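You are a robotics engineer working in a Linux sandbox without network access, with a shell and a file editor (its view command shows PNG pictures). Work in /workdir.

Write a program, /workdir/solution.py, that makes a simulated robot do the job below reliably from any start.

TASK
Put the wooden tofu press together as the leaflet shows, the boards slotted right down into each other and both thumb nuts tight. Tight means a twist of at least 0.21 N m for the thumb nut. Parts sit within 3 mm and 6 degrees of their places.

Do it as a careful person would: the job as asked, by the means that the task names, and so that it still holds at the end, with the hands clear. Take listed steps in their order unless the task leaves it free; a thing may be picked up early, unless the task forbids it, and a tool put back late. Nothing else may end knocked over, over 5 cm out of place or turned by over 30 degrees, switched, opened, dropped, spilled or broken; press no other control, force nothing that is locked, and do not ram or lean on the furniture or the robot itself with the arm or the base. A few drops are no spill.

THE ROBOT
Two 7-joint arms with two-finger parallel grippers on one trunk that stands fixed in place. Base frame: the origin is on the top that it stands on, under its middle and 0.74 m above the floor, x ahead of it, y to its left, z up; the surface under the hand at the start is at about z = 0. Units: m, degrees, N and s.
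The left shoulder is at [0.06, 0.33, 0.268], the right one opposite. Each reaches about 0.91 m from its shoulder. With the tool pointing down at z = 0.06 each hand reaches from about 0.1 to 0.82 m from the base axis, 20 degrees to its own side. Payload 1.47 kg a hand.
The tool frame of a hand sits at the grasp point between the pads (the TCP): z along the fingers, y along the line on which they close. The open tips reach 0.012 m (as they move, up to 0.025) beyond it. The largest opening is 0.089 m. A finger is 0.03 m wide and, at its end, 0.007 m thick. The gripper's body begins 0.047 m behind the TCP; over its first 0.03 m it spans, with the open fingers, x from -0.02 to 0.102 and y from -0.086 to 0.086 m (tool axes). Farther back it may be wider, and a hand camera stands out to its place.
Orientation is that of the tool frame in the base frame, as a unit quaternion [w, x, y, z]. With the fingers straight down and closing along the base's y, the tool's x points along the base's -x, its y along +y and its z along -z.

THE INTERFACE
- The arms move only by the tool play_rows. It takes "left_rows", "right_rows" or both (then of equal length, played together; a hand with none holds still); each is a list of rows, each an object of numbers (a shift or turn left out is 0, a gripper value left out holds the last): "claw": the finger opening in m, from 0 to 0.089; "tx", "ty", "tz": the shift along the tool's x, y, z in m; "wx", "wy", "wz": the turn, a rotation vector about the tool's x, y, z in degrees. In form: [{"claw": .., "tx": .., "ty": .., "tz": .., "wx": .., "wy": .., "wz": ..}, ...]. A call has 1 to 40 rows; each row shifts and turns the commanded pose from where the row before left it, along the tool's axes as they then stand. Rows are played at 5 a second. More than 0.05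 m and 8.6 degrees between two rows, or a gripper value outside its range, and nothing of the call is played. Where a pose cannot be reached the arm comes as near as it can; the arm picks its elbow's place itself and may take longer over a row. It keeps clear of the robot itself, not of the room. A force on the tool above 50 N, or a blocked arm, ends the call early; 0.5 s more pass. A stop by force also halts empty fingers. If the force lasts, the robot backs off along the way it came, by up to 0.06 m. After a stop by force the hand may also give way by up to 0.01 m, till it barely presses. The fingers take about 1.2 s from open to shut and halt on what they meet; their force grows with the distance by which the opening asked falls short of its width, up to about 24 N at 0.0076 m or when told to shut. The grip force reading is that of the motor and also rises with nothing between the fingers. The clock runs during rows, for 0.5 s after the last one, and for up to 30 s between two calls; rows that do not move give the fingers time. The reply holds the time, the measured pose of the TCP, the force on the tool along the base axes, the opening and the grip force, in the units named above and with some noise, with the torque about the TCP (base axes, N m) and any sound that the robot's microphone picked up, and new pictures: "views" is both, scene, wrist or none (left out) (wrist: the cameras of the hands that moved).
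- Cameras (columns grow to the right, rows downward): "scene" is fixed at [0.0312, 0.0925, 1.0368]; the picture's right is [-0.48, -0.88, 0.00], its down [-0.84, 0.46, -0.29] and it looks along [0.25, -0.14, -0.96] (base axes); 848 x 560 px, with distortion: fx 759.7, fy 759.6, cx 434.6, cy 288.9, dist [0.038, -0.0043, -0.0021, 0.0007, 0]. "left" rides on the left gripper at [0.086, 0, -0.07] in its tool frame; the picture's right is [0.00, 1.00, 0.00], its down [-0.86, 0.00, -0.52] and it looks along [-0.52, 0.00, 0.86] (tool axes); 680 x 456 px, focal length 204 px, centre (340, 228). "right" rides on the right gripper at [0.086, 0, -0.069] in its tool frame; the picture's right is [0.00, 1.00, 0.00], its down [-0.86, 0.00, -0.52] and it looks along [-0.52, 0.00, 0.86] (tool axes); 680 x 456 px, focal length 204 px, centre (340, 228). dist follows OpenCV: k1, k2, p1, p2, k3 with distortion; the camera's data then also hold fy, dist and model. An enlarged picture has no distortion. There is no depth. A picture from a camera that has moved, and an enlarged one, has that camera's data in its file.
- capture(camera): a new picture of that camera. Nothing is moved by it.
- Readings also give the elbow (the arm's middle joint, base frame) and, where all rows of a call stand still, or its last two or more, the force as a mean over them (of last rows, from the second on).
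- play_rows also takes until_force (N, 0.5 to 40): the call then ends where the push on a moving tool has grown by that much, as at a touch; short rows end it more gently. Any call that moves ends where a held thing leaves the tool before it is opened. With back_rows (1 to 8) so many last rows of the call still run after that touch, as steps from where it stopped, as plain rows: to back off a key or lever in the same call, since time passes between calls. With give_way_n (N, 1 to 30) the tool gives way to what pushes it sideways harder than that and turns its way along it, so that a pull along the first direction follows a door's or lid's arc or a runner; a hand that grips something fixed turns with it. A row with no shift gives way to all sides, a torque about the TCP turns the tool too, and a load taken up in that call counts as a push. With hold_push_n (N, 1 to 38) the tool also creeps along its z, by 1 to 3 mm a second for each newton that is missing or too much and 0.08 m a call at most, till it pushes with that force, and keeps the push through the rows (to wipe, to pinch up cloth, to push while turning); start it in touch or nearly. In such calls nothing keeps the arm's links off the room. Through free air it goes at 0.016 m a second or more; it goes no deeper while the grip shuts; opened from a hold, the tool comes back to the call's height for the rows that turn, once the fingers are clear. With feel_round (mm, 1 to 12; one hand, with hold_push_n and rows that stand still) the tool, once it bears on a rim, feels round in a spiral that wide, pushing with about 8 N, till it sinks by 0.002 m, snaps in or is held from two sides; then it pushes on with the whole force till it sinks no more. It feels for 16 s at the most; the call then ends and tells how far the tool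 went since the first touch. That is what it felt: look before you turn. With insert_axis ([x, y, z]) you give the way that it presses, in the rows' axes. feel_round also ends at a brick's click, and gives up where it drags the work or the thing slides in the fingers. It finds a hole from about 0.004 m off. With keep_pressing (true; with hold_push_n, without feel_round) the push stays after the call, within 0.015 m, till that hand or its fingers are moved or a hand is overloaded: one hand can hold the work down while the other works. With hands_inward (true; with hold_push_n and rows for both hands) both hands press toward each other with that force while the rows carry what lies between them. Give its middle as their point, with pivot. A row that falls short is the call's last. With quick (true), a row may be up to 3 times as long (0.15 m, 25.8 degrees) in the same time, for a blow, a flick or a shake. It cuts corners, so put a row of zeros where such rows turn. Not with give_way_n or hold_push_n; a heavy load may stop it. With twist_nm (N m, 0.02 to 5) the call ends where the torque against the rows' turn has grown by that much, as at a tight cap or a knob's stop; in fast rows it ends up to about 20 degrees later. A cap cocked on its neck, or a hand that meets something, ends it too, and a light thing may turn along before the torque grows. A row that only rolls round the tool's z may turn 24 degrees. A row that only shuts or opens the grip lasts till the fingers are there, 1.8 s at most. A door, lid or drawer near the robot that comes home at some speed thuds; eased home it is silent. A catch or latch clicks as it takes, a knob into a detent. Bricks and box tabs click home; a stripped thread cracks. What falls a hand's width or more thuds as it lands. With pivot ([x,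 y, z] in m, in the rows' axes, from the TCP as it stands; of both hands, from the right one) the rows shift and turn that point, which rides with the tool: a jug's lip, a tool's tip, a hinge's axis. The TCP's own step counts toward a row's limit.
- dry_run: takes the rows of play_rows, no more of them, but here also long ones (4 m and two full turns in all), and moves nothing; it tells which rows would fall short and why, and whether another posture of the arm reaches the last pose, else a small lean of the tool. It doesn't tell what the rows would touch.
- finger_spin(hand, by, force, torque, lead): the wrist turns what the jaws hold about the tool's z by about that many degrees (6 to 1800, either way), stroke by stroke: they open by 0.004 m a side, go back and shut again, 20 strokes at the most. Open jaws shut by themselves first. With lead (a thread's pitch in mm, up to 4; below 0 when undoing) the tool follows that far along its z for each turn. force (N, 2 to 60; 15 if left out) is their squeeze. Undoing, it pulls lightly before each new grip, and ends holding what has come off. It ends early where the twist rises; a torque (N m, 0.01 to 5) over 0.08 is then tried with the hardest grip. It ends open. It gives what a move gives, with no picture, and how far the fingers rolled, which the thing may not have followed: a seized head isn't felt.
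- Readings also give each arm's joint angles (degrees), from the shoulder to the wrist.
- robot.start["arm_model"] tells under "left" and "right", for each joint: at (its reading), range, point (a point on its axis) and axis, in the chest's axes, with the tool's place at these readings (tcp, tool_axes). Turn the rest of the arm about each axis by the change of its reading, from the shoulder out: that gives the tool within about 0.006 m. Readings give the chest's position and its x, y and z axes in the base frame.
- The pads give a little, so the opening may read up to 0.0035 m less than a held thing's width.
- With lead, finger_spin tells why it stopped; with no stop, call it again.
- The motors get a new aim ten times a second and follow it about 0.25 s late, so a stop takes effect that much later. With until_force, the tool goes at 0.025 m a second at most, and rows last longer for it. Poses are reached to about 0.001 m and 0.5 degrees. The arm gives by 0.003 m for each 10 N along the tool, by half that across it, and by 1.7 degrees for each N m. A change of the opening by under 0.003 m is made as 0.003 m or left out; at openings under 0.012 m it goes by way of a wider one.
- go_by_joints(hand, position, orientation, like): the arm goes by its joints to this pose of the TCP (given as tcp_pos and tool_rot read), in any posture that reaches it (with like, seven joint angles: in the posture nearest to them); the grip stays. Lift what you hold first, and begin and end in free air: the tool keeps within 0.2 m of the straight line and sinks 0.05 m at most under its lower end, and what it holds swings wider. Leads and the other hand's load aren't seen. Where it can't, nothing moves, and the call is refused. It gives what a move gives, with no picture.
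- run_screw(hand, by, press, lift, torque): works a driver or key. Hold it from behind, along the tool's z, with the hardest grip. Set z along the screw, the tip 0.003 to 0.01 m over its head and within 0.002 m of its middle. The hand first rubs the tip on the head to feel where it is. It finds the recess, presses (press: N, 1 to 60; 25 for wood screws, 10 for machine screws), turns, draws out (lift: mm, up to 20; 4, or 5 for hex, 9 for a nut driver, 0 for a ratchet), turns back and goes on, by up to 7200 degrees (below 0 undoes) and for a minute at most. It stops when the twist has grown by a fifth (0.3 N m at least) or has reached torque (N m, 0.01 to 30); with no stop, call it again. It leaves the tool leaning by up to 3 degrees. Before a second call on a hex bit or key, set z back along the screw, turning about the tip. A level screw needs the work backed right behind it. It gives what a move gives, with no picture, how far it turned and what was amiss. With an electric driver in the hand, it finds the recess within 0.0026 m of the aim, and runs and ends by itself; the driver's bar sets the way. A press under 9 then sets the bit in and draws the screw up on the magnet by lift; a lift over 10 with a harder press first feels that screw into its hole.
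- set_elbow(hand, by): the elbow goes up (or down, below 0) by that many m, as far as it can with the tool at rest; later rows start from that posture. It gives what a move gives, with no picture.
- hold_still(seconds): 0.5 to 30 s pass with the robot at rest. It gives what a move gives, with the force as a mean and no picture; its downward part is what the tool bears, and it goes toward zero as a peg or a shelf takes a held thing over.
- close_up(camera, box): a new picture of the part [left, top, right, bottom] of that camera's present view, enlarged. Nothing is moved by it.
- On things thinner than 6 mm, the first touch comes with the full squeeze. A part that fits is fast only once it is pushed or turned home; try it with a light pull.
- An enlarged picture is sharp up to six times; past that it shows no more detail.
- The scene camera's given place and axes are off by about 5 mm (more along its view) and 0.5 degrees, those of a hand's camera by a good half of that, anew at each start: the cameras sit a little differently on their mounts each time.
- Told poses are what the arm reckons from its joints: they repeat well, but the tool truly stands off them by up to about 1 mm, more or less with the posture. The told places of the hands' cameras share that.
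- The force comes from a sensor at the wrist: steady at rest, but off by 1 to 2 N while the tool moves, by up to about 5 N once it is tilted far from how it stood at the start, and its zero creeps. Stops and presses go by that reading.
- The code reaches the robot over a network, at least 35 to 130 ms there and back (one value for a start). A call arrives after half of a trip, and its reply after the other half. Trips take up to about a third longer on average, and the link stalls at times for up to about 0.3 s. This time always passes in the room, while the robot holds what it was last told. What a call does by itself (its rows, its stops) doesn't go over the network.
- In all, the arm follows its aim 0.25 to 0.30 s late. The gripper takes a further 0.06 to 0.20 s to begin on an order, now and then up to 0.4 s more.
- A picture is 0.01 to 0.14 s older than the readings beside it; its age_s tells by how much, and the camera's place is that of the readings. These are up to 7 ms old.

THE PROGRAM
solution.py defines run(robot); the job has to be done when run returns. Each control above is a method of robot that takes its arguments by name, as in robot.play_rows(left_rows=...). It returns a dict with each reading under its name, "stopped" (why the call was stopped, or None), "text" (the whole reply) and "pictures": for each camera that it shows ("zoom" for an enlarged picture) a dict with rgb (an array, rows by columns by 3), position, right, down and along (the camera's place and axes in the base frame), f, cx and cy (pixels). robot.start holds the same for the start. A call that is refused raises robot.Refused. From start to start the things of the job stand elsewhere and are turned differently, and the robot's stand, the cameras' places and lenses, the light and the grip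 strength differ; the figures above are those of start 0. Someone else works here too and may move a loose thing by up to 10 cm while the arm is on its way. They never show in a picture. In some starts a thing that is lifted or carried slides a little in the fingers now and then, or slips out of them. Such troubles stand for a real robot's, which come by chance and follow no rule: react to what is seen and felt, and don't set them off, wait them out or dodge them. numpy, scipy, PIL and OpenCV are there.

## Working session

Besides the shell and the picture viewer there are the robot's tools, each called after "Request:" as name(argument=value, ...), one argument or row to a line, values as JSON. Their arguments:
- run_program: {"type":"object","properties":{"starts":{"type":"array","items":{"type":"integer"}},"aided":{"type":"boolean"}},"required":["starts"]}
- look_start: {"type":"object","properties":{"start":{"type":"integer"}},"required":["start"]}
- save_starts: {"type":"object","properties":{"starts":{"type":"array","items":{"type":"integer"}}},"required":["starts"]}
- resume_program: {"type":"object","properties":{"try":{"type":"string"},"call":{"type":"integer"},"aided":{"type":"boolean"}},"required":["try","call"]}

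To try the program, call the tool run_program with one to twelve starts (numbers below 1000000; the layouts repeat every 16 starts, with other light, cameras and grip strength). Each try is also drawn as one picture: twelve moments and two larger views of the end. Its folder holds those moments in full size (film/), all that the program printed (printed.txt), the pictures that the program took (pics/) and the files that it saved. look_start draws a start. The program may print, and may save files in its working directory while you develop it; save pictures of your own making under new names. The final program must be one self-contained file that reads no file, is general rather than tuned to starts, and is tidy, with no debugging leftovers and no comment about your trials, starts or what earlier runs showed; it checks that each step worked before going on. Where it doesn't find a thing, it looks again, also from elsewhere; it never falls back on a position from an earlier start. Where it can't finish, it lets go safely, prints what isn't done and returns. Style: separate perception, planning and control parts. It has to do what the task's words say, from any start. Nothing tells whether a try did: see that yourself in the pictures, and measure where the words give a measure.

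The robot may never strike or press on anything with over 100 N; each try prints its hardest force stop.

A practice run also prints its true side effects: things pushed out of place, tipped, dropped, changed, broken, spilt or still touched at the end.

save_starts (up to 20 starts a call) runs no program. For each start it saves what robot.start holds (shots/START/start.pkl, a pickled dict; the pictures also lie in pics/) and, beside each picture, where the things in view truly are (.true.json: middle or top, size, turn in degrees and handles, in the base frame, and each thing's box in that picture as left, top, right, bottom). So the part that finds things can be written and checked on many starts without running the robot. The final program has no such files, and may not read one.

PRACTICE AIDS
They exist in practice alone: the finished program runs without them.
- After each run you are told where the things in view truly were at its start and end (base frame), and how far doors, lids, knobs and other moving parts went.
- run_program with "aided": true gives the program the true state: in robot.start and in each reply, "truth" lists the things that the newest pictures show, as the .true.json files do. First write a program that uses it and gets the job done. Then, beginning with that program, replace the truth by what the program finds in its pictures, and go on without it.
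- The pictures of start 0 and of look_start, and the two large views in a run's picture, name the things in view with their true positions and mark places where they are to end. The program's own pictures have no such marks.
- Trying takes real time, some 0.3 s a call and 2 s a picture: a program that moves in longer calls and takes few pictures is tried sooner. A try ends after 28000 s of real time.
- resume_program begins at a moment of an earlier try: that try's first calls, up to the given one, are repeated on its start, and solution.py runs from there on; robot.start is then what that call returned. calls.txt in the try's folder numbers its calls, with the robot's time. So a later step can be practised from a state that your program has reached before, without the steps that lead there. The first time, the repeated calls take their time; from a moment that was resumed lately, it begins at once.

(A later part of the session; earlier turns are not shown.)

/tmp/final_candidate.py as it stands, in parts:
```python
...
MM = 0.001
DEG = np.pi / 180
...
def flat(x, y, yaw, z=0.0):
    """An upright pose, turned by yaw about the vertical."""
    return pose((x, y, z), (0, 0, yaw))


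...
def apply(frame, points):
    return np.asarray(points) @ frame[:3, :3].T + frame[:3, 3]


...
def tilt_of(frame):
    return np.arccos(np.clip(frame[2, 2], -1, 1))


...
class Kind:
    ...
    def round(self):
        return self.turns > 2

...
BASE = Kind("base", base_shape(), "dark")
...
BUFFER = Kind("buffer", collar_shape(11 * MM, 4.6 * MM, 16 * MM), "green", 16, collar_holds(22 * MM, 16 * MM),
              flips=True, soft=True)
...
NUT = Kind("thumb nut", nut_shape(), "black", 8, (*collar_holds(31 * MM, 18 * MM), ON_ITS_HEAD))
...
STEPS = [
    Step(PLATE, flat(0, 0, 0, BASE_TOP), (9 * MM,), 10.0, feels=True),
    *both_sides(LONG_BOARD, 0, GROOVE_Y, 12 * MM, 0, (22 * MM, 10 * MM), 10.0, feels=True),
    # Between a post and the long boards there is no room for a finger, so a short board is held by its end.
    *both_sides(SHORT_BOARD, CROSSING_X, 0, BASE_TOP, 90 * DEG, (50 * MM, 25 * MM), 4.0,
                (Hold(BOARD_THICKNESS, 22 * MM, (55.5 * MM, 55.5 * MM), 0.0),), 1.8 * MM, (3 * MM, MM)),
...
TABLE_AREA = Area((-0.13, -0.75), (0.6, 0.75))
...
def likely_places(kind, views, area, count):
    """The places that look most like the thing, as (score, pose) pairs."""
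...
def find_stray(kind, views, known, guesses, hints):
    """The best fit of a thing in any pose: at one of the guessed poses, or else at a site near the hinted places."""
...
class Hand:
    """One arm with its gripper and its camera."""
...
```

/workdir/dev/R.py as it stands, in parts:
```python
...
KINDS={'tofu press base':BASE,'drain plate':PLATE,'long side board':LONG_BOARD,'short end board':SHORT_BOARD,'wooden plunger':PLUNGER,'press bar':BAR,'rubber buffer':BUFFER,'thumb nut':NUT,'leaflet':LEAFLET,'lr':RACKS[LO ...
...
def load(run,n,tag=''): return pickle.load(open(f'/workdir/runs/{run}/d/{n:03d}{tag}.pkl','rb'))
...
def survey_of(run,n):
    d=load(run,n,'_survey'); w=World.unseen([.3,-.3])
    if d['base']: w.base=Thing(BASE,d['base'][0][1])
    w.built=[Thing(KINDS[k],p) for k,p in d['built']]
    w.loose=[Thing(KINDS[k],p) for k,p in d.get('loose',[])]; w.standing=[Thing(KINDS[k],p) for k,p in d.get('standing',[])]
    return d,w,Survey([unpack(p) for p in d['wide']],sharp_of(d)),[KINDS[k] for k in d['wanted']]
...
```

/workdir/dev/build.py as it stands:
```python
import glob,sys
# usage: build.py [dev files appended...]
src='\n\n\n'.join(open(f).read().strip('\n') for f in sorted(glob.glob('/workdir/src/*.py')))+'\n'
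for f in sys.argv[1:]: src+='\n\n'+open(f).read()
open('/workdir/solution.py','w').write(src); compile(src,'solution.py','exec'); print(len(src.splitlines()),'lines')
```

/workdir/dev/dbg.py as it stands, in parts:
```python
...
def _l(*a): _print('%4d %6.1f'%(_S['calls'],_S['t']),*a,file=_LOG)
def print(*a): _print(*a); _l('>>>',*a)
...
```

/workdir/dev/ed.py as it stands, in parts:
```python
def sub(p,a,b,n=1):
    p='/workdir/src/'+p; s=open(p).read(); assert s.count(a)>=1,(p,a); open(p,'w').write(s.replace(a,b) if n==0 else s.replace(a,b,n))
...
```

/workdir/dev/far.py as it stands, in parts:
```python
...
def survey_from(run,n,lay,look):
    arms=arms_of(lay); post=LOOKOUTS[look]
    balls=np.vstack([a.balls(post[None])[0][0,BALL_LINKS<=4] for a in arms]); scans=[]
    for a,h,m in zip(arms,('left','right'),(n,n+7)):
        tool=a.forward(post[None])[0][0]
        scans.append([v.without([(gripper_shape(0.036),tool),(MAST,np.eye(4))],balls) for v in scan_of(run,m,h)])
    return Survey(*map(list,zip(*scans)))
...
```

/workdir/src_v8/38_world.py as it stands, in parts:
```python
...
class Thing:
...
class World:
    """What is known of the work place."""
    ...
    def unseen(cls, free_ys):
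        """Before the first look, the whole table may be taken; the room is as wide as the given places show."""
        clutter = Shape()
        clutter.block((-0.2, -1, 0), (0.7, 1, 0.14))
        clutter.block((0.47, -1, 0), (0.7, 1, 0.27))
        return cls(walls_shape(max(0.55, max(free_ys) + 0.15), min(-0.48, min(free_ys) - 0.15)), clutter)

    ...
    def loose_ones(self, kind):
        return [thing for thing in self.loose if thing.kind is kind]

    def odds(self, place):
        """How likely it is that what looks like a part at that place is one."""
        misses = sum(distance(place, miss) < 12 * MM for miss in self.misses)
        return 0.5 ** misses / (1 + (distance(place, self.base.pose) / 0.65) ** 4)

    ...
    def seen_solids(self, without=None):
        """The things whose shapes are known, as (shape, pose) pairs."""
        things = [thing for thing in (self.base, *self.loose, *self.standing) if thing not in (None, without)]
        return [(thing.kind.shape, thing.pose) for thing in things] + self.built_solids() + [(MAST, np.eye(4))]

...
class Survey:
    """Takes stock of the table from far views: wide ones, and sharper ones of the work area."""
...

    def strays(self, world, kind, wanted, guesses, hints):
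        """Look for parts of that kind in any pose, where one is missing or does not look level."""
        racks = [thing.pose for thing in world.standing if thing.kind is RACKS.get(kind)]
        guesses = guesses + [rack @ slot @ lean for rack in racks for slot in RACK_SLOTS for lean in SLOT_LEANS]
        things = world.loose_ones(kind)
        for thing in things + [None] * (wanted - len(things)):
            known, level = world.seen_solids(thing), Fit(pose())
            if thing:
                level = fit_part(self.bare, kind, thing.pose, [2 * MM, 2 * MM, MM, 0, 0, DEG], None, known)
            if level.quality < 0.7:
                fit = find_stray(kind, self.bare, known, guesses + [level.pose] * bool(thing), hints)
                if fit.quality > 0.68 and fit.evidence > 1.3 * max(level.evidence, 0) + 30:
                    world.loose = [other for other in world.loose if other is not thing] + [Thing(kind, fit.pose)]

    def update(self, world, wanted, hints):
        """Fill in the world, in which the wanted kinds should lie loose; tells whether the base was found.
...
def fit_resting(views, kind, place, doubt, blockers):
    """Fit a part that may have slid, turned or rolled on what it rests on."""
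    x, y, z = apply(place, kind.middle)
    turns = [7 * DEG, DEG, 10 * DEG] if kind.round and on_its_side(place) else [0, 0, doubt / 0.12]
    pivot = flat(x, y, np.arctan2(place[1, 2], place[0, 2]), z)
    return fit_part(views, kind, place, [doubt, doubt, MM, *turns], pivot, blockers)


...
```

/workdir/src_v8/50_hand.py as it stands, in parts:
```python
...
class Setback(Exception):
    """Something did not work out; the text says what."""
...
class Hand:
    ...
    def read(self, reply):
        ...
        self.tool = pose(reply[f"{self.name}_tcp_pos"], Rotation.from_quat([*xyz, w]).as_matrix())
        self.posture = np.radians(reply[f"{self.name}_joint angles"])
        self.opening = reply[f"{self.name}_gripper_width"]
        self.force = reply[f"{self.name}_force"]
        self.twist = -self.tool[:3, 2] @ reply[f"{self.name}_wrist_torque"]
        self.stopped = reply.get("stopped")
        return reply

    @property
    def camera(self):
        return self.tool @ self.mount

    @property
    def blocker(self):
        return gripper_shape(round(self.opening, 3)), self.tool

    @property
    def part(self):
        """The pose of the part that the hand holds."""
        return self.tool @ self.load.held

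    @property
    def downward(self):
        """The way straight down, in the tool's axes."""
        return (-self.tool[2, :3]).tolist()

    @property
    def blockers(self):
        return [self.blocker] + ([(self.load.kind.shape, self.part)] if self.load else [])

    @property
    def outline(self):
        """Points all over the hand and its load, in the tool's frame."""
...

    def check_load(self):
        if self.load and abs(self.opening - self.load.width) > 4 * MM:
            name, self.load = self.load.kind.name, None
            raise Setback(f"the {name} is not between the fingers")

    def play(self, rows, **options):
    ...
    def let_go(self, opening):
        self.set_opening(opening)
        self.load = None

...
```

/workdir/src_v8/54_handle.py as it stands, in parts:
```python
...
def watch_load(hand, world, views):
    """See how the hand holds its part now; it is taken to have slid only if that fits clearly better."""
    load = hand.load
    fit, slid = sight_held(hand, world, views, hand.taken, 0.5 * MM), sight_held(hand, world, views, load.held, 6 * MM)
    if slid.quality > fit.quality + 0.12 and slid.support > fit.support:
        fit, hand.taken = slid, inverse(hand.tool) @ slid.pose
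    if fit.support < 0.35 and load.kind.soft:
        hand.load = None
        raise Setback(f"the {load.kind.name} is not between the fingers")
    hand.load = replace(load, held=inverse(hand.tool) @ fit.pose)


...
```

View /workdir/pics/a.png

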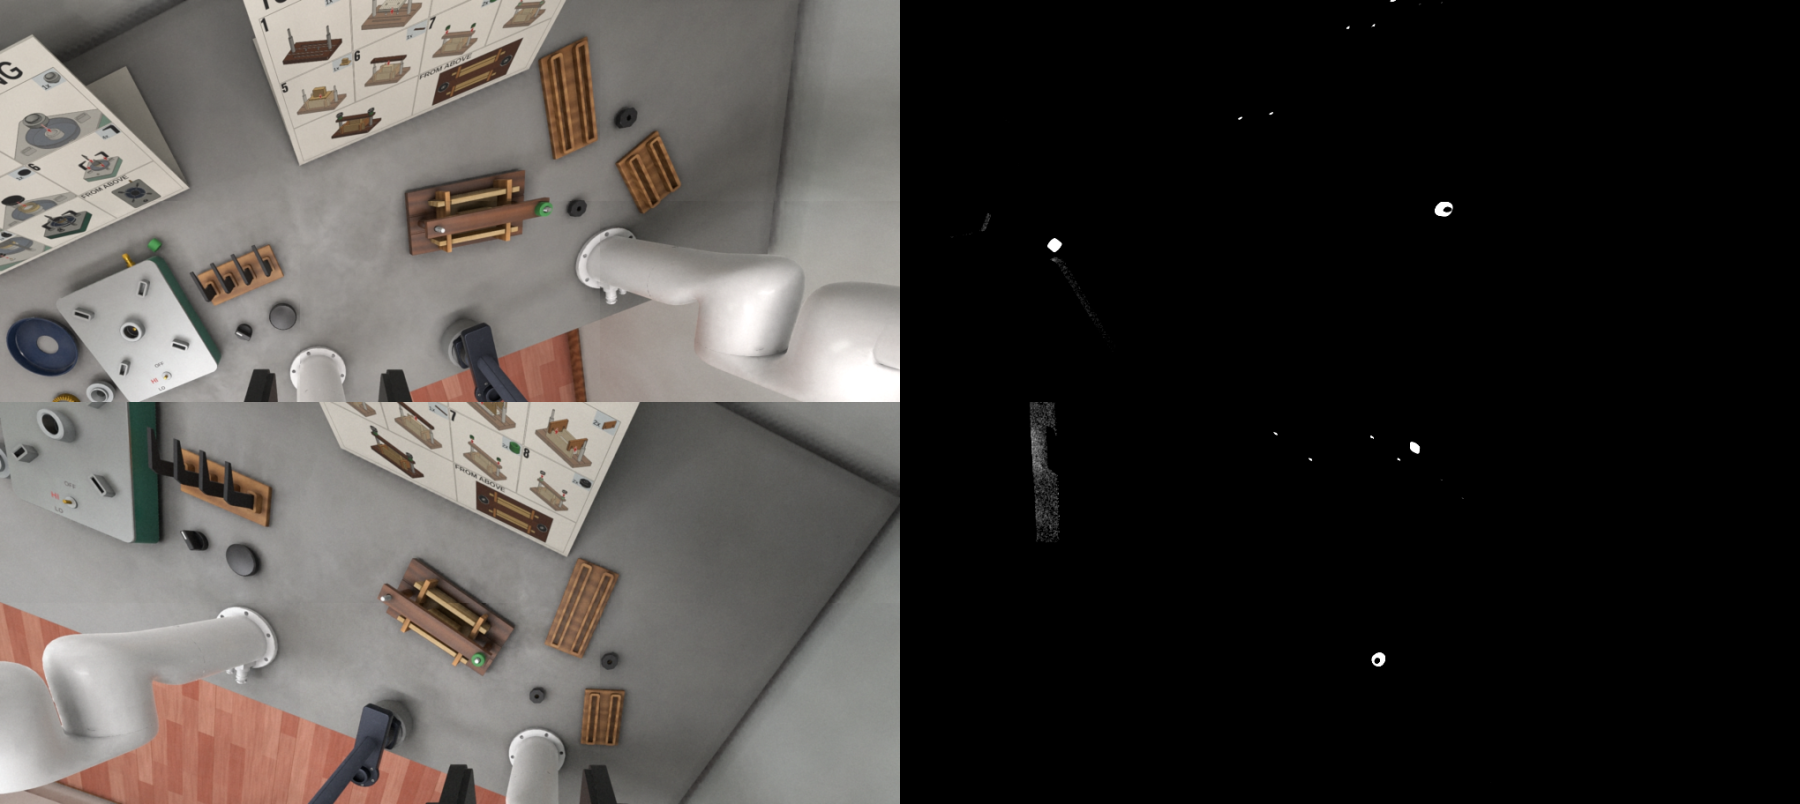

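```bash
cd /workdir; python3 - <<'EOF'
exec(open('/workdir/dev/ed.py').read())
sub('50_hand.py','''    def check_load(self):
        if self.load and abs(self.opening - self.load.width) > 4 * MM:
            name, self.load = self.load.kind.name, None
            raise Setback(f"the {name} is not between the fingers")
''','''    @property
    def grips_amiss(self):
        return bool(self.load) and abs(self.opening - self.load.width) > 4 * MM

    def check_load(self):
        """The fingers may give for a moment and catch the part again, so a loss counts once they are at rest."""
        if self.grips_amiss:
            self.opening = self.robot.hold_still(seconds=1.5)[f"{self.name}_gripper_width"]
        if self.grips_amiss:
            self.give_up_load()

    def give_up_load(self):
        """Open the fingers, so that a part that is caught awry is not carried off unawares."""
        name = self.load.kind.name
        self.let_go(self.load.opening)
        raise Setback(f"the {name} is not between the fingers")
''')
sub('54_handle.py','''        hand.load = None
        raise Setback(f"the {load.kind.name} is not between the fingers")
''','''        hand.give_up_load()
''')
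EOF
grep -n "check_load" src/*; cat dev/stray_test.py; ls runs/*/d/*_survey.pkl | wc -l; nproc; grep -h "held0.5\|held6.0" -B0 runs/04[5-9]*/log.txt runs/05*/log.txt | wc -l
```

```text
src/50_hand.py:74:    def check_load(self):
src/50_hand.py:117:        self.check_load()
src/52_crew.py:33:            hand.check_load()
src/54_handle.py:52:        hand.check_load()
src/54_handle.py:68:            hand.check_load()
src/54_handle.py:123:    hand.check_load()
src/54_handle.py:179:            hand.check_load()
src/54_handle.py:185:        hand.check_load()
exec(open('/workdir/dev/R.py').read())
CASES=[('036_start33',4,SHORT_BOARD),('036_start35',-3,LONG_BOARD),('036_start38',4,PLATE),('036_start38',13,SHORT_BOARD),('036_start38',16,LONG_BOARD),('036_start43',7,SHORT_BOARD),('036_start43',10,LONG_BOARD),('036_start47',4,LONG_BOARD),('036_start47',10,SHORT_BOARD),('035_start57',64,SHORT_BOARD),('035_start57',84,SHORT_BOARD),('035_start57',85,SHORT_BOARD),('035_start57',90,SHORT_BOARD)]
for i in map(int,sys.argv[1:]):
    run,n,k=CASES[i]; ns=[int(f.split('/')[-1][:3]) for f in sorted(glob.glob(f'runs/{run}/d/*survey.pkl'))]; n=ns[n] if n<0 else n
    d,w0,S,wanted=survey_of(run,1); S.update(w0,wanted,[])
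    d,w,S,wanted=survey_of(run,n); w.loose,w.standing=w0.loose,w0.standing; wanted.sort(key=lambda x:x is not k); t0=time.time()
    S.update(w,wanted,[]); pickle.dump(dict(run=run,base=w.base.pose,**{a:[(next(n for n,kk in KINDS.items() if kk is t.kind),t.pose) for t in getattr(w,a)] for a in('loose','standing','built')},clutter=w.clutter.corners,kind=next(n for n,kk in KINDS.items() if kk is k)),open(f'/tmp/world{i}.pkl','wb'))
    name=next(n for n,kk in KINDS.items() if kk is k)
    print(i,run,n,k.name,'true tilts',[t['tilt'] for t in d['truth'] if t['name']==name],'found',[(round(tilt_of(t.pose)/DEG),err(d,t.pose,name).tolist()) for t in w.loose if t.kind is k],'racks',[t.kind.name[:5] for t in w.standing],'%.0fs'%(time.time()-t0),flush=True)
336
2
5450
```

```bash
cd /workdir; python3 - <<'EOF'
import glob,re,numpy as np
S=[];G=[]
for f in sorted(glob.glob('runs/0[45]*/log.txt')+glob.glob('runs/03[6-9]*/log.txt')):
    kind=None; L=open(f).read().split('\n')
    for i,l in enumerate(L):
        m=re.search(r'== TAKE (OVER )?(\w+)',l)
        if m: kind=m.group(2)
        if kind=='buffer' and 'held0.5' in l:
            a=float(re.search(r' s(\d\.\d+)',l).group(1)); b=float(re.search(r' s(\d\.\d+)',L[i+1]).group(1))
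            (G if 'not between' in L[i+2] else S).append((max(a,b),a,b,f,i))
S.sort(); print(len(S),S[:12]); print(G)
EOF
grep -h "SURVEY" -A1 runs/*/log.txt | grep -c TRUE; grep -c "" /dev/null; for f in runs/*/log.txt; do n=$(grep -c "DROPPED" $f); [ $n -gt 0 ] && echo $f $n $(grep -o "READY [0-9]* .*" $f | cut -d' ' -f3- | sort | uniq | tr '\n' ','); done
```

```text
405 [(0.41, 0.41, 0.41, 'runs/046_start115/log.txt', 246), (0.52, 0.2, 0.52, 'runs/037_start74/log.txt', 262), (0.55, 0.39, 0.55, 'runs/037_start74/log.txt', 250), (0.61, 0.39, 0.61, 'runs/045_start106/log.txt', 207), (0.69, 0.66, 0.69, 'runs/046_start114/log.txt', 241), (0.71, 0.69, 0.71, 'runs/046_start115/log.txt', 217), (0.72, 0.71, 0.72, 'runs/045_start106/log.txt', 195), (0.72, 0.72, 0.7, 'runs/048_start133/log.txt', 191), (0.73, 0.72, 0.73, 'runs/045_start106/log.txt', 220), (0.73, 0.73, 0.72, 'runs/046_start113/log.txt', 199), (0.74, 0.71, 0.74, 'runs/054_start160/log.txt', 219), (0.74, 0.72, 0.74, 'runs/045_start106/log.txt', 217)]
[(0.02, 0.02, 0.01, 'runs/042_start94/log.txt', 213), (0.06, 0.04, 0.06, 'runs/045_start110/log.txt', 207), (0.04, 0.04, 0.03, 'runs/054_start161/log.txt', 197)]
110
0
runs/043_start0/log.txt 5 buffer,
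runs/043_start11/log.txt 4 thumb nut,
runs/043_start2/log.txt 5 plunger,
runs/043_start3/log.txt 4 thumb nut,
runs/043_start6/log.txt 5 short board,
runs/044_start11/log.txt 5 thumb nut,
runs/044_start15/log.txt 10 drain plate,press bar,
runs/044_start23/log.txt 5 long board,
runs/044_start3/log.txt 2 thumb nut,
runs/044_start7/log.txt 5 long board,
```

```bash
cd /workdir; python3 - <<'EOF'
exec(open('/workdir/dev/ed.py').read())
sub('54_handle.py','fit.support < 0.35 and load.kind.soft','fit.support < 0.2 and load.kind.soft')
sub('38_world.py','''    def strays(self, world, kind, wanted, guesses, hints):
''','''    def rolled_places(self, world, kind):
        """A round part can roll far: its poses wherever its colour is unexplained and it has not been sought yet."""
        spots = likely_places(kind, self.sharp, TABLE_AREA, 2 * kind.round)
        return [spot @ rest for _, spot in spots for rest in kind.rests if world.odds(spot @ rest) > 0.5]

    def strays(self, world, kind, wanted, guesses, hints):
''')
sub('38_world.py','''                fit = find_stray(kind, self.bare, known, guesses + [level.pose] * bool(thing), hints)
''','''                places = guesses + ([level.pose] if thing else self.rolled_places(world, kind))
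                fit = find_stray(kind, self.bare, known, places, hints)
''')
EOF
python3 dev/far.py 2>&1 | grep -v "^  "
cat > dev/roll_test.py <<'EOF'
exec(open('/workdir/dev/R.py').read())
import re
NEW=Survey.rolled_places; used=[]
def spy(s,w,k): used.append(1); return NEW(s,w,k)
files=[f for f in sorted(glob.glob('/workdir/runs/0[45]*/d/*_survey.pkl'))][int(sys.argv[1])::2]
for f in files:
    run,n=f.split('/')[-3],int(f.split('/')[-1][:3]); d=load(run,n,'_survey')
    if not d['wanted'] or d['wanted'][0] not in('rubber buffer','thumb nut') or 'hints' not in d: continue
    name=d['wanted'][0]; out=[]
    for new in (1,0):
        used.clear(); Survey.rolled_places=spy if new else lambda s,w,k:[]
        d,w,S,wanted=survey_of(run,n); t0=time.time(); S.update(w,wanted,d['hints'])
        out.append(([((apply(t.pose,t.kind.middle)/MM).round().tolist(),round(tilt_of(t.pose)/DEG)) for t in w.loose if t.kind is KINDS[name]],'%.0fs'%(time.time()-t0)))
        if new and not used: break
    if len(out)>1: print(run,n,name,'\n   new',out[0],'\n   old',out[1],'\n   true',[((np.array(t['centre'])/MM).round().tolist(),t['tilt']) for t in d['truth'] or [] if t['name']==name],flush=True)
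    else: print(run,n,'n/a',flush=True)
EOF
(OMP_NUM_THREADS=1 python3 dev/roll_test.py 0 > /tmp/r0.txt 2>&1 &) ; OMP_NUM_THREADS=1 timeout 480 python3 dev/roll_test.py 1 > /tmp/r1.txt 2>&1; grep -c n/a /tmp/r0.txt /tmp/r1.txt; cat /tmp/r0.txt /tmp/r1.txt | grep -v n/a
```

```text
[ WARN:0@12.997] global loadsave.cpp:1063 imwrite_ Unsupported depth image for selected encoder is fallbacked to CV_8U.
587 11.539853811264038 [('base', array([267., -62.,  -0.]), 0), ('thumb nut', array([ 190., -276.,    0.]), 0), ('thumb nut', array([ 313., -379.,    0.]), 0), ('buffer', array([448., 500.,  13.]), 99), ('leaflet', array([553., -17.,   0.]), 0), ('long rack', array([ 378., -285.,   -0.]), 0), ('short rack', array([ 197., -422.,    0.]), 0)]
561 33.62442183494568 [('base', array([266., -61.,  -0.]), 0), ('thumb nut', array([ 189., -275.,    0.]), 0), ('thumb nut', array([ 312., -377.,    0.]), 0), ('leaflet', array([552., -16.,   0.]), 0), ('long rack', array([ 377., -282.,    0.]), 0), ('short rack', array([ 196., -421.,   -0.]), 0)]
/tmp/r0.txt:12
/tmp/r1.txt:14
042_start73 199 thumb nut 
   new ([([377.0, -302.0, 11.0], 179)], '20s') 
   old ([([377.0, -302.0, 11.0], 179)], '20s') 
   true [([269.0, -334.0, 134.0], 0), ([377.0, -298.0, 9.0], 180)]
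042_start73 217 thumb nut 
   new ([([270.0, -165.0, 126.0], 3)], '41s') 
   old ([([270.0, -165.0, 126.0], 3)], '39s') 
   true [([269.0, -335.0, 134.0], 0), ([272.0, -159.0, 134.0], 180)]
043_start11 15 thumb nut 
   new ([([172.0, -261.0, 9.0], 0), ([304.0, 105.0, 17.0], 89)], '41s') 
   old ([([172.0, -261.0, 9.0], 0), ([304.0, 105.0, 17.0], 89)], '40s') 
   true [([303.0, 101.0, 16.0], 90), ([173.0, -265.0, 9.0], 0)]
043_start11 18 thumb nut 
   new ([([172.0, -263.0, 9.0], 0), ([302.0, 103.0, 16.0], 90)], '40s') 
   old ([([172.0, -263.0, 9.0], 0), ([302.0, 103.0, 16.0], 90)], '39s') 
   true [([303.0, 101.0, 16.0], 90), ([173.0, -265.0, 9.0], 0)]
042_start73 223 thumb nut 
   new ([([271.0, -165.0, 127.0], 1)], '41s') 
   old ([([271.0, -165.0, 127.0], 1)], '39s') 
   true [([269.0, -335.0, 134.0], 0), ([272.0, -159.0, 134.0], 180)]
043_start11 17 thumb nut 
   new ([([172.0, -261.0, 9.0], 0), ([303.0, 105.0, 17.0], 88)], '40s') 
   old ([([172.0, -261.0, 9.0], 0), ([303.0, 105.0, 17.0], 88)], '38s') 
   true [([303.0, 101.0, 16.0], 90), ([173.0, -265.0, 9.0], 0)]
043_start11 19 thumb nut 
   new ([([171.0, -261.0, 9.0], 0), ([303.0, 105.0, 17.0], 88)], '40s') 
   old ([([171.0, -261.0, 9.0], 0), ([303.0, 105.0, 17.0], 88)], '37s') 
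   true [([303.0, 101.0, 16.0], 90), ([173.0, -265.0, 9.0], 0)]
```

```bash
cd /workdir; sed -i 's/^files=\(.*\)\[int(sys.argv\[1\])::2\]$/files=\1[int(sys.argv[1])::2]; files=[f for f in files if f>=(sys.argv[2] if len(sys.argv)>2 else "")]/' dev/roll_test.py; tail -1 /tmp/r1.txt; (OMP_NUM_THREADS=1 nohup python3 dev/roll_test.py 1 /workdir/runs/043_start11/d/020 > /tmp/r2.txt 2>&1 &); cat >> dev/dbg.py <<'EOF'
_cl=Hand.check_load
def _check_load(h):
    was=h.grips_amiss; op=h.opening
    try: _cl(h)
    finally:
        if was: _l('  AMISS op %.1f -> %.1f'%(op/MM,h.opening/MM),'kept' if h.load else 'lost')
Hand.check_load=_check_load
EOF
python3 dev/build.py dev/dbg.py
```

```text
   true [([303.0, 101.0, 16.0], 90), ([173.0, -265.0, 9.0], 0)]
2903 lines
```

Request:
run_program(
  starts=[1012,161,110,1014],
)

```text
start 1012: the program ran to its end; ended at 1094 s after 646 calls; force stops 0; side effects: none; picture: runs/058_start1012/film.png
truly, at the start (base frame, m): tofu press base middle [0.268, -0.062, 0.067], turned -102.0 degrees; drain plate middle [0.373, 0.162, 0.006], turned -34.0 degrees; long side board middle [0.378, -0.263, 0.04], turned -178.0 degrees; short end board middle [0.191, -0.402, 0.035], turned -159.0 degrees; long side board middle [0.379, -0.305, 0.04], turned -178.0 degrees; short end board middle [0.206, -0.441, 0.035], turned -159.0 degrees; wooden plunger middle [0.135, 0.213, 0.029], turned 47.0 degrees; press bar middle [0.38, -0.085, 0.007], turned -90.0 degrees; rubber buffer middle [0.422, -0.129, 0.008], turned 113.0 degrees; rubber buffer middle [0.129, -0.031, 0.008], turned 61.0 degrees; thumb nut middle [0.191, -0.275, 0.009], turned 71.0 degrees; thumb nut middle [0.314, -0.378, 0.009], turned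 78.0 degrees; leaflet middle [0.554, -0.014, 0.133], turned -91.0 degrees; short board rack middle [0.199, -0.421, 0.01], turned -69.0 degrees; iron pot prong middle [0.345, 0.325, 0.044], turned -180.0 degrees; iron pot prong middle [0.345, 0.365, 0.044], turned -180.0 degrees
truly, at the end (base frame, m): tofu press base middle [0.268, -0.061, 0.067], turned -102.0 degrees; long side board middle [0.235, -0.053, 0.043], turned -102.0 degrees; short end board middle [0.279, -0.007, 0.048], turned -12.0 degrees; long side board middle [0.301, -0.067, 0.043], turned -102.0 degrees; short end board middle [0.257, -0.114, 0.048], turned 168.0 degrees; wooden plunger middle [0.268, -0.059, 0.064], turned -102.0 degrees; press bar middle [0.269, -0.06, 0.102], turned 78.0 degrees; rubber buffer middle [0.25, -0.147, 0.117], turned -132.0 degrees; rubber buffer middle [0.286, 0.025, 0.117], turned 32.0 degrees; thumb nut middle [0.286, 0.026, 0.134], turned -17.0 degrees; thumb nut middle [0.25, -0.147, 0.134], turned 140.0 degrees
Setback: the buffer is not where it was.
The press is together.

start 161: the program ran to its end; ended at 1093 s after 670 calls; force stops 0; side effects: none; picture: runs/058_start161/film.png
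truly, at the start (base frame, m): tofu press base middle [0.199, 0.028, 0.067], turned -20.0 degrees; drain plate middle [0.26, 0.236, 0.006], turned -56.0 degrees; long side board middle [0.328, -0.146, 0.04], turned 174.0 degrees; short end board middle [0.307, -0.282, 0.035], turned -167.0 degrees; long side board middle [0.323, -0.187, 0.04], turned 174.0 degrees; short end board middle [0.316, -0.322, 0.035], turned -167.0 degrees; wooden plunger middle [0.42, 0.225, 0.029], turned -118.0 degrees; press bar middle [0.381, 0.014, 0.007], turned -78.0 degrees; rubber buffer middle [0.185, -0.115, 0.008], turned 107.0 degrees; thumb nut middle [0.079, -0.102, 0.009], turned 173.0 degrees; thumb nut middle [0.083, -0.153, 0.009], turned 99.0 degrees; iron pot prong middle [0.345, 0.425, 0.044], turned -180.0 degrees; long board rack middle [0.325, -0.166, 0.01], turned -96.0 degrees; iron pot prong middle [0.345, 0.465, 0.044], turned -180.0 degrees; leaflet middle [0.593, 0.089, 0.133], turned -90.0 degrees; iron pot prong middle [0.345, 0.505, 0.044], turned -180.0 degrees
truly, at the end (base frame, m): tofu press base middle [0.196, 0.029, 0.067], turned -21.0 degrees; long side board middle [0.207, 0.061, 0.043], turned -20.0 degrees; short end board middle [0.145, 0.048, 0.048], turned 69.0 degrees; long side board middle [0.183, -0.002, 0.043], turned 160.0 degrees; short end board middle [0.246, 0.011, 0.048], turned 69.0 degrees; wooden plunger middle [0.196, 0.028, 0.064], turned -20.0 degrees; press bar middle [0.195, 0.029, 0.102], turned -21.0 degrees; rubber buffer middle [0.278, -0.002, 0.117], turned -116.0 degrees; rubber buffer middle [0.113, 0.061, 0.117], turned 163.0 degrees; thumb nut middle [0.278, -0.002, 0.134], turned 178.0 degrees; thumb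 nut middle [0.113, 0.06, 0.134], turned -175.0 degrees
Setback: the drain plate is not where it was.
Setback: the thumb nut is not between the fingers.
The press is together.

start 110: the program ran to its end; ended at 1099 s after 642 calls; force stops 0; side effects: none; picture: runs/058_start110/film.png
truly, at the start (base frame, m): tofu press base middle [0.255, -0.035, 0.067], turned -90.0 degrees; drain plate middle [0.113, 0.085, 0.006], turned -110.0 degrees; long side board middle [0.327, -0.207, 0.04], turned -172.0 degrees; short end board middle [0.338, -0.342, 0.035], turned -157.0 degrees; long side board middle [0.332, -0.249, 0.04], turned -172.0 degrees; short end board middle [0.354, -0.381, 0.035], turned -157.0 degrees; wooden plunger middle [0.406, 0.172, 0.029], turned -84.0 degrees; press bar middle [0.392, -0.005, 0.007], turned -108.0 degrees; rubber buffer middle [0.223, 0.2, 0.008], turned 175.0 degrees; rubber buffer middle [0.149, -0.022, 0.008], turned -129.0 degrees; thumb nut middle [0.132, -0.153, 0.009], turned -112.0 degrees; thumb nut middle [0.095, -0.249, 0.009], turned 70.0 degrees; long board rack middle [0.33, -0.228, 0.01], turned -82.0 degrees; short board rack middle [0.346, -0.362, 0.01], turned -67.0 degrees; leaflet middle [0.589, -0.016, 0.133], turned -98.0 degrees; iron pot prong middle [0.345, 0.375, 0.044], turned -180.0 degrees
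truly, at the end (base frame, m): tofu press base middle [0.254, -0.034, 0.067], turned -90.0 degrees; drain plate middle [0.254, -0.034, 0.029], turned -90.0 degrees; long side board middle [0.288, -0.034, 0.043], turned 90.0 degrees; short end board middle [0.254, 0.02, 0.048], turned 0.0 degrees; long side board middle [0.22, -0.034, 0.043], turned -90.0 degrees; short end board middle [0.254, -0.088, 0.048], turned -180.0 degrees; wooden plunger middle [0.254, -0.035, 0.064], turned -90.0 degrees; press bar middle [0.254, -0.033, 0.102], turned -90.0 degrees; rubber buffer middle [0.254, 0.054, 0.117], turned 150.0 degrees; rubber buffer middle [0.254, -0.121, 0.117], turned 111.0 degrees; thumb nut middle [0.254, -0.122, 0.134], turned -116.0 degrees; thumb nut middle [0.254, 0.054, 0.134], turned -95.0 degrees
The press is together.

start 1014: the program ran to its end; ended at 1154 s after 695 calls; force stops 0; side effects: none; picture: runs/058_start1014/film.png
truly, at the start (base frame, m): tofu press base middle [0.277, -0.091, 0.067], turned 90.0 degrees; drain plate middle [0.232, 0.137, 0.006], turned 103.0 degrees; long side board middle [0.35, -0.252, 0.04], turned 176.0 degrees; short end board middle [0.374, -0.386, 0.035], turned 152.0 degrees; long side board middle [0.347, -0.294, 0.04], turned 176.0 degrees; short end board middle [0.354, -0.423, 0.035], turned 152.0 degrees; wooden plunger middle [0.376, 0.203, 0.029], turned -135.0 degrees; press bar middle [0.408, -0.023, 0.007], turned -90.0 degrees; rubber buffer middle [0.11, -0.08, 0.008], turned 112.0 degrees; rubber buffer middle [0.114, 0.055, 0.008], turned 106.0 degrees; thumb nut middle [0.058, -0.129, 0.009], turned 178.0 degrees; thumb nut middle [0.17, -0.243, 0.009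], turned 81.0 degrees; short board rack middle [0.364, -0.404, 0.01], turned -118.0 degrees; leaflet middle [0.568, -0.072, 0.133], turned -90.0 degrees; long board rack middle [0.348, -0.273, 0.01], turned -94.0 degrees; iron pot prong middle [0.345, 0.325, 0.044], turned -180.0 degrees
truly, at the end (base frame, m): tofu press base middle [0.278, -0.091, 0.067], turned 89.0 degrees; drain plate middle [0.279, -0.091, 0.029], turned 89.0 degrees; long side board middle [0.313, -0.091, 0.043], turned 89.0 degrees; short end board middle [0.278, -0.145, 0.048], turned -1.0 degrees; long side board middle [0.245, -0.09, 0.043], turned 89.0 degrees; short end board middle [0.28, -0.036, 0.048], turned 179.0 degrees; wooden plunger middle [0.279, -0.092, 0.064], turned -91.0 degrees; press bar middle [0.279, -0.09, 0.102], turned -91.0 degrees; rubber buffer middle [0.276, -0.178, 0.117], turned 19.0 degrees; rubber buffer middle [0.281, -0.003, 0.117], turned -122.0 degrees; thumb nut middle [0.277, -0.179, 0.134], turned 151.0 degrees; thumb nut middle [0.28, -0.003, 0.134], turned -96.0 degrees
Setback: the long board is not between the fingers.
The press is together.
```

```bash
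cd /workdir; grep -h -B2 -A2 "AMISS" runs/058*/log.txt | cut -c1-200; grep -h "SLOW" runs/058*/log.txt | cut -c1-60; cat /tmp/r0.txt /tmp/r2.txt | grep -v n/a | tail -n +17 | paste - - - - | cut -c1-330; grep -c n/a /tmp/r0.txt /tmp/r2.txt; pgrep -f roll_test
```

```text
 376  674.2   see#155 loose s0.96 w0.95 n184 [ 0.11  0.09 -0.13  0.    0.    0.  ] 
 378  676.4   stop left row 1: the held thing left the tool F [-0.3  0.2  0.4] op 28.9 z 30.8
 379  676.4   AMISS op 28.9 -> 21.5 kept
 379  676.4   gripped 21.5 0.7 [-0.03  0.   -0.5   0.   -0.15  0.  ]
 382  682.7   see#156 held0.5 s0.89 w0.76 n112 [-0.13  0.02  0.14 -0.01  0.11  0.  ] 
--
 115  200.3   HEARD thud
 115  200.3   swing failed right [ 20. -36.  11. 146.   6.  70. -22.] [[ 39. -35.  11. 146.   7.  69. -44.]]
 117  203.6   AMISS op 0.0 -> 22.0 lost
 117  203.6 >>> Setback: the long board is not between the fingers.
 133  207.3 SURVEY#41 True [('base', 275.0, -93.0, 90), ('short b', 373.0, -388.0, 152), ('short b', 353.0, -425.0, 152), ('plunger', 375.0, 202.0, 45), ('press b', 407.0, -24.0, 90), ('buffer', 108.0
--
 524  858.5   gripped 30.7 24.9 [-0.34  0.    0.17  0.   -0.07  0.  ]
 526  861.5   stop left row 7: the held thing left the tool F [ 0.8 -0.9 -0.2] op 0.0 z 142.7
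 528  865.2   AMISS op 0.0 -> 45.2 lost
 528  865.2 >>> Setback: the thumb nut is not between the fingers.
 530  869.9   swing failed left [46. -0. -2. 81. -0. 95. 26.] [[ 80.  -5. -80.  45.   0. 130.   0.]]
 514  887.8   SLOW after 23 borne 0.329 rest -0.009 tw 9 9 8
 639 1085.3   SLOW after 23 borne 0.331 rest -0.010 tw 10 12
 554  926.8   SLOW after 24 borne 0.335 rest 0.008 tw 9 13 1
 688 1144.0   SLOW after 23 borne 0.340 rest 0.010 tw 9 9 12
 486  824.7   SLOW after 24 borne 0.330 rest 0.008 tw 1 8 13
 635 1089.5   SLOW after 23 borne 0.377 rest 0.018 tw 7 10 1
 510  835.2   SLOW after 24 borne 0.320 rest 0.011 tw 2 10 1
 663 1084.3   SLOW after 24 borne 0.357 rest 0.003 tw 10 19 
043_start11 30 thumb nut 	   new ([([171.0, -261.0, 9.0], 0), ([311.0, -428.0, 6.0], 180)], '22s') 	   old ([([171.0, -261.0, 9.0], 0), ([311.0, -428.0, 6.0], 179)], '20s') 	   true [([313.0, -431.0, 9.0], 180), ([173.0, -265.0, 9.0], 0)]
043_start11 49 thumb nut 	   new ([([171.0, -261.0, 9.0], 0)], '143s') 	   old ([([171.0, -261.0, 9.0], 0)], '82s') 	   true [([556.0, -609.0, 16.0], 90), ([173.0, -265.0, 9.0], 0)]
043_start11 62 thumb nut 	   new ([([260.0, -344.0, 7.0], 178)], '96s') 	   old ([([260.0, -344.0, 7.0], 178), ([241.0, -456.0, 21.0], 85)], '70s') 	   true [([556.0, -609.0, 16.0], 90), ([262.0, -348.0, 9.0], 180)]
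043_start11 66 thumb nut 	   new ([([260.0, -347.0, 7.0], 178)], '66s') 	   old ([([260.0, -347.0, 7.0], 178)], '63s') 	   true [([556.0, -609.0, 16.0], 90), ([262.0, -348.0, 9.0], 180)]
043_start3 12 thumb nut 	   new ([([170.0, -232.0, 8.0], 0)], '61s') 	   old ([([170.0, -232.0, 8.0], 0), ([149.0, 28.0, 11.0], 34)], '30s') 	   true [([148.0, 27.0, 12.0], 33), ([169.0, -233.0, 9.0], 0)]
043_start3 46 thumb nut 	   new ([([149.0, 28.0, 11.0], 34), ([425.0, -351.0, 11.0], 179)], '91s') 	   old ([([149.0, 28.0, 11.0], 34), ([425.0, -352.0, 11.0], 180)], '79s') 	   true [([148.0, 27.0, 12.0], 33), ([424.0, -352.0, 9.0], 180)]
043_start3 62 thumb nut 	   new ([([149.0, 27.0, 11.0], 33), ([186.0, 70.0, 9.0], 179)], '83s') 	   old ([([149.0, 27.0, 11.0], 33), ([186.0, 70.0, 9.0], 178)], '64s') 	   true [([148.0, 27.0, 12.0], 33), ([186.0, 70.0, 9.0], 180)]
043_start3 73 thumb nut 	   new ([([192.0, 46.0, 15.0], 90), ([186.0, 73.0, 9.0], 179)], '66s') 	   old ([([192.0, 46.0, 15.0], 90), ([186.0, 73.0, 9.0], 179)], '77s') 	   true [([192.0, 46.0, 16.0], 90), ([186.0, 73.0, 9.0], 180)]
043_start11 38 thumb nut 	   new ([([172.0, -261.0, 9.0], 0), ([304.0, 104.0, 17.0], 89)], '93s') 	   old ([([172.0, -261.0, 9.0], 0), ([304.0, 104.0, 17.0], 89)], '108s') 	   true [([304.0, 101.0, 16.0], 90), ([173.0, -265.0, 9.0], 0)]
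043_start11 60 thumb nut 	   new ([([262.0, -345.0, 9.0], 0)], '155s') 	   old ([([262.0, -345.0, 9.0], 0)], '93s') 	   true [([556.0, -609.0, 16.0], 90), ([262.0, -348.0, 9.0], 180)]
043_start11 64 thumb nut 	   new ([([260.0, -345.0, 7.0], 179)], '70s') 	   old ([([260.0, -345.0, 7.0], 179), ([302.0, -306.0, 19.0], 86)], '69s') 	   true [([556.0, -609.0, 16.0], 90), ([262.0, -348.0, 9.0], 180)]
043_start11 68 thumb nut 	   new ([([262.0, -345.0, 9.0], 0)], '61s') 	   old ([([262.0, -345.0, 9.0], 0)], '53s') 	   true [([556.0, -609.0, 16.0], 90), ([262.0, -348.0, 9.0], 180)]
043_start3 18 thumb nut 	   new ([([116.0, -214.0, 10.0], 177)], '60s') 	   old ([([116.0, -214.0, 10.0], 177)], '60s') 	   true [([148.0, 27.0, 12.0], 33), ([115.0, -213.0, 9.0], 180)]
043_start3 60 thumb nut 	   new ([([149.0, 27.0, 11.0], 31), ([187.0, 70.0, 10.0], 180)], '63s') 	   old ([([149.0, 27.0, 11.0], 31), ([186.0, 70.0, 9.0], 179)], '46s') 	   true [([148.0, 27.0, 12.0], 33), ([186.0, 70.0, 9.0], 180)]
043_start3 71 thumb nut 	   new ([([187.0, 73.0, 9.0], 178), ([192.0, 47.0, 15.0], 92)], '49s') 	   old ([([187.0, 73.0, 9.0], 178), ([192.0, 47.0, 15.0], 93)], '42s') 	   true [([192.0, 46.0, 16.0], 90), ([186.0, 73.0, 9.0], 180)]
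/tmp/r0.txt:13
/tmp/r2.txt:2
14839
14867
```

```bash
cd /workdir; pkill -f roll_test; cp src_v8/38_world.py src/38_world.py; grep -B6 -A3 "not where it was" runs/058_start1012/log.txt | cut -c1-220; grep -A4 "swing failed left" runs/058_start161/log.txt | cut -c1-220; cat > dev/roll2.py <<'EOF'
exec(open('/workdir/dev/far.py').read().split("if __name__")[0])
def probe(s,world,kind,wanted,guesses,hints):
    known=world.seen_solids(); t0=time.time()
    for score,spot in likely_places(kind,s.sharp,TABLE_AREA,3):
        fits=[fit_resting(s.bare,kind,spot@rest,4*MM,known) for rest in kind.rests]
        f=max(fits,key=lambda f:f.quality); m=apply(f.pose,kind.middle)
        e=min([np.linalg.norm(m-t) for t in TR]+[9])
        print('   ',kind.name[:6],'TRUE ' if e<.012 else 'false',(m/MM).round(),'tilt %.0f score %.2f q %.2f n %d odds %.2f missing %d'%(tilt_of(f.pose)/DEG,score,f.quality,f.count,world.odds(f.pose),wanted-len(world.loose_ones(kind))),flush=True)
Survey.strays=probe
if sys.argv[1]=='0':
  for n,look in ((587,1),(561,0)):
    TR=[np.array([.44,.503,.011])]; print(n)
    s=survey_from('055_start1012',n,12,look)
    w=World.unseen([.3,-.3]); w.guessed=False; w.base=Thing(BASE,flat(.268,-.062,78*DEG)); w.built=[Thing(st.kind,st.seat) for st in STEPS[:8]]
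    s.update(w,[BUFFER,NUT,NUT],[])
for f in sorted(glob.glob('/workdir/runs/0[45]*/d/*_survey.pkl'))[int(sys.argv[1])::2]:
    run,n=f.split('/')[-3],int(f.split('/')[-1][:3]); d=load(run,n,'_survey')
    if not d['wanted'] or d['wanted'][0] not in('rubber buffer','thumb nut') or 'hints' not in d: continue
    TR=[np.array(t['centre']) for t in d['truth'] or [] if t['name']==d['wanted'][0]]; print(run,n,len(TR))
    d,w,S,wanted=survey_of(run,n); S.update(w,wanted,d['hints'])
EOF
(OMP_NUM_THREADS=1 python3 dev/roll2.py 0 > /tmp/r0.txt 2>&1 &) ; OMP_NUM_THREADS=1 timeout 560 python3 dev/roll2.py 1 > /tmp/r1.txt 2>&1; wc -l /tmp/r0.txt /tmp/r1.txt; pgrep -f roll2
```

```text
 305  546.7   lowered -3: [-0.66  0.3  -0.8  -0.02  0.01 -0.1 ] F [-1.6 -2.2  8.4] op 28.1
 309  552.2   see#133 base s0.82 w0.76 n370 [ 0.09 -0.26  0.05  0.03 -0.05  0.04] 
 309  552.2   see#134 seated s0.98 w0.98 n376 [-0.82  0.31 -1.55 -0.07 -0.36 -0.2 ] 
 310  554.1 == TAKE buffer right cost 0.0 [ 421.59 -129.03   -0.  ] tilt 0 grasp [0. 0.]
 315  567.1   see#135 loose s0.87 w0.82 n186 [0. 0. 0. 0. 0. 0.] 
 318  572.5   see#136 loose s0.09 w0.07 n18 [0. 0. 0. 0. 0. 0.] 
 318  572.5 >>> Setback: the buffer is not where it was.
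 335  580.9 SURVEY#137 True [('base', 268.0, -62.0, 78), ('buffer', 349.0, -185.0, 0), ('buffer', 130.0, -31.0, 0), ('thumb n', 191.0, -276.0, -16), ('thumb n', 314.0, -378.0, -8), ('leaflet', 556.0, -13.0, -91), ('long 
 335  580.9 == TAKE buffer right cost 0.0 [ 348.51 -185.26    0.01] tilt 0 grasp [0. 0.]
 340  620.9   see#138 loose s0.93 w0.91 n197 [0.59 0.31 0.14 0.   0.   0.  ] 
 530  869.9   swing failed left [46. -0. -2. 81. -0. 95. 26.] [[ 80.  -5. -80.  45.   0. 130.   0.]]
 546  873.2 SURVEY#184 True [('base', 196.0, 26.0, 159), ('thumb n', 85.0, -153.0, 8), ('leaflet', 591.0, 87.0, -90), ('long ra', 324.0, -167.0, 174), ('short r', 312.0, -303.0, 13)]
 546  873.2 == TAKE thumb nut left cost 0.2 [  84.8  -153.01   -0.01] tilt 0 grasp [0. 0.]
 551  899.3   see#185 loose s0.77 w0.71 n189 [0. 0. 0. 0. 0. 0.] 
 554  907.6   see#186 loose s0.93 w0.91 n209 [ -0.5   -0.04   0.3    0.     0.   -15.31] 
  102 /tmp/r0.txt
   96 /tmp/r1.txt
  198 total
15158
```

```bash
cd /workdir; sleep 45; echo TRUE; cat /tmp/r0.txt /tmp/r1.txt | grep TRUE | sort -k1,1 | cut -c1-110; echo FALSE; cat /tmp/r0.txt /tmp/r1.txt | grep false | sed 's/\(.*\) q \([0-9.]*\) \(.*\)/\2 \1 \3/' | sort -r | head -30 | cut -c1-110; pgrep -f roll2
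```

```text
TRUE
    buffer TRUE  [440. 498.  11.] tilt 90 score 0.69 q 0.84 n 170 odds 0.59 missing 1
    thumb  TRUE  [144.  26.  16.] tilt 90 score 0.39 q 0.53 n 273 odds 1.00 missing 2
    thumb  TRUE  [148.  26.   9.] tilt 0 score 0.36 q 0.54 n 273 odds 1.00 missing 2
    thumb  TRUE  [148.  27.   8.] tilt 0 score 0.46 q 0.54 n 275 odds 1.00 missing 1
    thumb  TRUE  [149.  26.   9.] tilt 0 score 0.39 q 0.54 n 275 odds 1.00 missing 1
    thumb  TRUE  [192.  46.  15.] tilt 91 score 0.27 q 0.74 n 301 odds 1.00 missing 2
    thumb  TRUE  [302. 103.  16.] tilt 90 score 0.33 q 0.81 n 475 odds 0.99 missing 1
FALSE
0.71     buffer false [ -25. -334.   11.] tilt 90 score 0.23 n 158 odds 0.86 missing 0
0.65     buffer false [ -35. -333.   11.] tilt 90 score 0.22 n 149 odds 0.70 missing 0
0.65     buffer false [ -25. -336.   11.] tilt 90 score 0.22 n 124 odds 0.71 missing 0
0.64     thumb  false [530. 588.  15.] tilt 90 score 0.28 n 156 odds 0.56 missing 2
0.64     thumb  false [209. 630.   8.] tilt 0 score 0.44 n 333 odds 0.23 missing 0
0.64     thumb  false [209. 629.   8.] tilt 0 score 0.41 n 331 odds 0.23 missing 1
0.63     buffer false [ -40. -332.   11.] tilt 90 score 0.23 n 148 odds 0.80 missing 0
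0.62     thumb  false [216. 437.  15.] tilt 90 score 0.43 n 339 odds 0.66 missing 1
0.62     thumb  false [209. 628.   9.] tilt 0 score 0.38 n 318 odds 0.23 missing 0
0.62     thumb  false [209. 628.   9.] tilt 0 score 0.36 n 317 odds 0.23 missing 0
0.62     buffer false [ -29. -338.   11.] tilt 90 score 0.19 n 145 odds 0.70 missing 0
0.61     thumb  false [531. 587.  15.] tilt 91 score 0.28 n 148 odds 0.56 missing 2
0.61     thumb  false [217. 437.  15.] tilt 90 score 0.44 n 331 odds 0.66 missing 0
0.61     thumb  false [214. 437.  15.] tilt 90 score 0.43 n 339 odds 0.66 missing 1
0.61     buffer false [350. 364.  11.] tilt 90 score 0.23 n 246 odds 0.87 missing 0
0.60     thumb  false [220. 441.  16.] tilt 90 score 0.42 n 351 odds 0.68 missing 1
0.60     thumb  false [217. 437.  15.] tilt 89 score 0.44 n 331 odds 0.66 missing 0
0.60     thumb  false [216. 437.  15.] tilt 90 score 0.43 n 331 odds 0.66 missing 1
0.60     thumb  false [216. 436.   9.] tilt 0 score 0.41 n 341 odds 0.68 missing 1
0.60     thumb  false [209. 628.   9.] tilt 0 score 0.36 n 308 odds 0.23 missing 0
0.60     buffer false [ -40. -332.   11.] tilt 90 score 0.22 n 149 odds 0.80 missing 0
0.60     buffer false [ -32. -340.   11.] tilt 90 score 0.23 n 118 odds 0.80 missing 0
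0.59     thumb  false [216. 437.   9.] tilt 0 score 0.42 n 324 odds 0.68 missing 1
0.59     buffer false [ -90. -113.   11.] tilt 90 score 0.21 n 69 odds 0.90 missing 0
0.58     thumb  false [383. 703.  16.] tilt 90 score 0.33 n 165 odds 0.28 missing 1
0.58     thumb  false [379. 703.  15.] tilt 90 score 0.34 n 163 odds 0.28 missing 1
0.58     thumb  false [219. 434.   9.] tilt 0 score 0.43 n 329 odds 0.68 missing 1
0.58     thumb  false [218. 434.   8.] tilt 0 score 0.42 n 334 odds 0.68 missing 1
0.58     buffer false [572. 680.  11.] tilt 90 score 0.25 n 133 odds 0.30 missing 1
0.57     thumb  false [379. 703.  15.] tilt 90 score 0.34 n 164 odds 0.28 missing 1
15158
```

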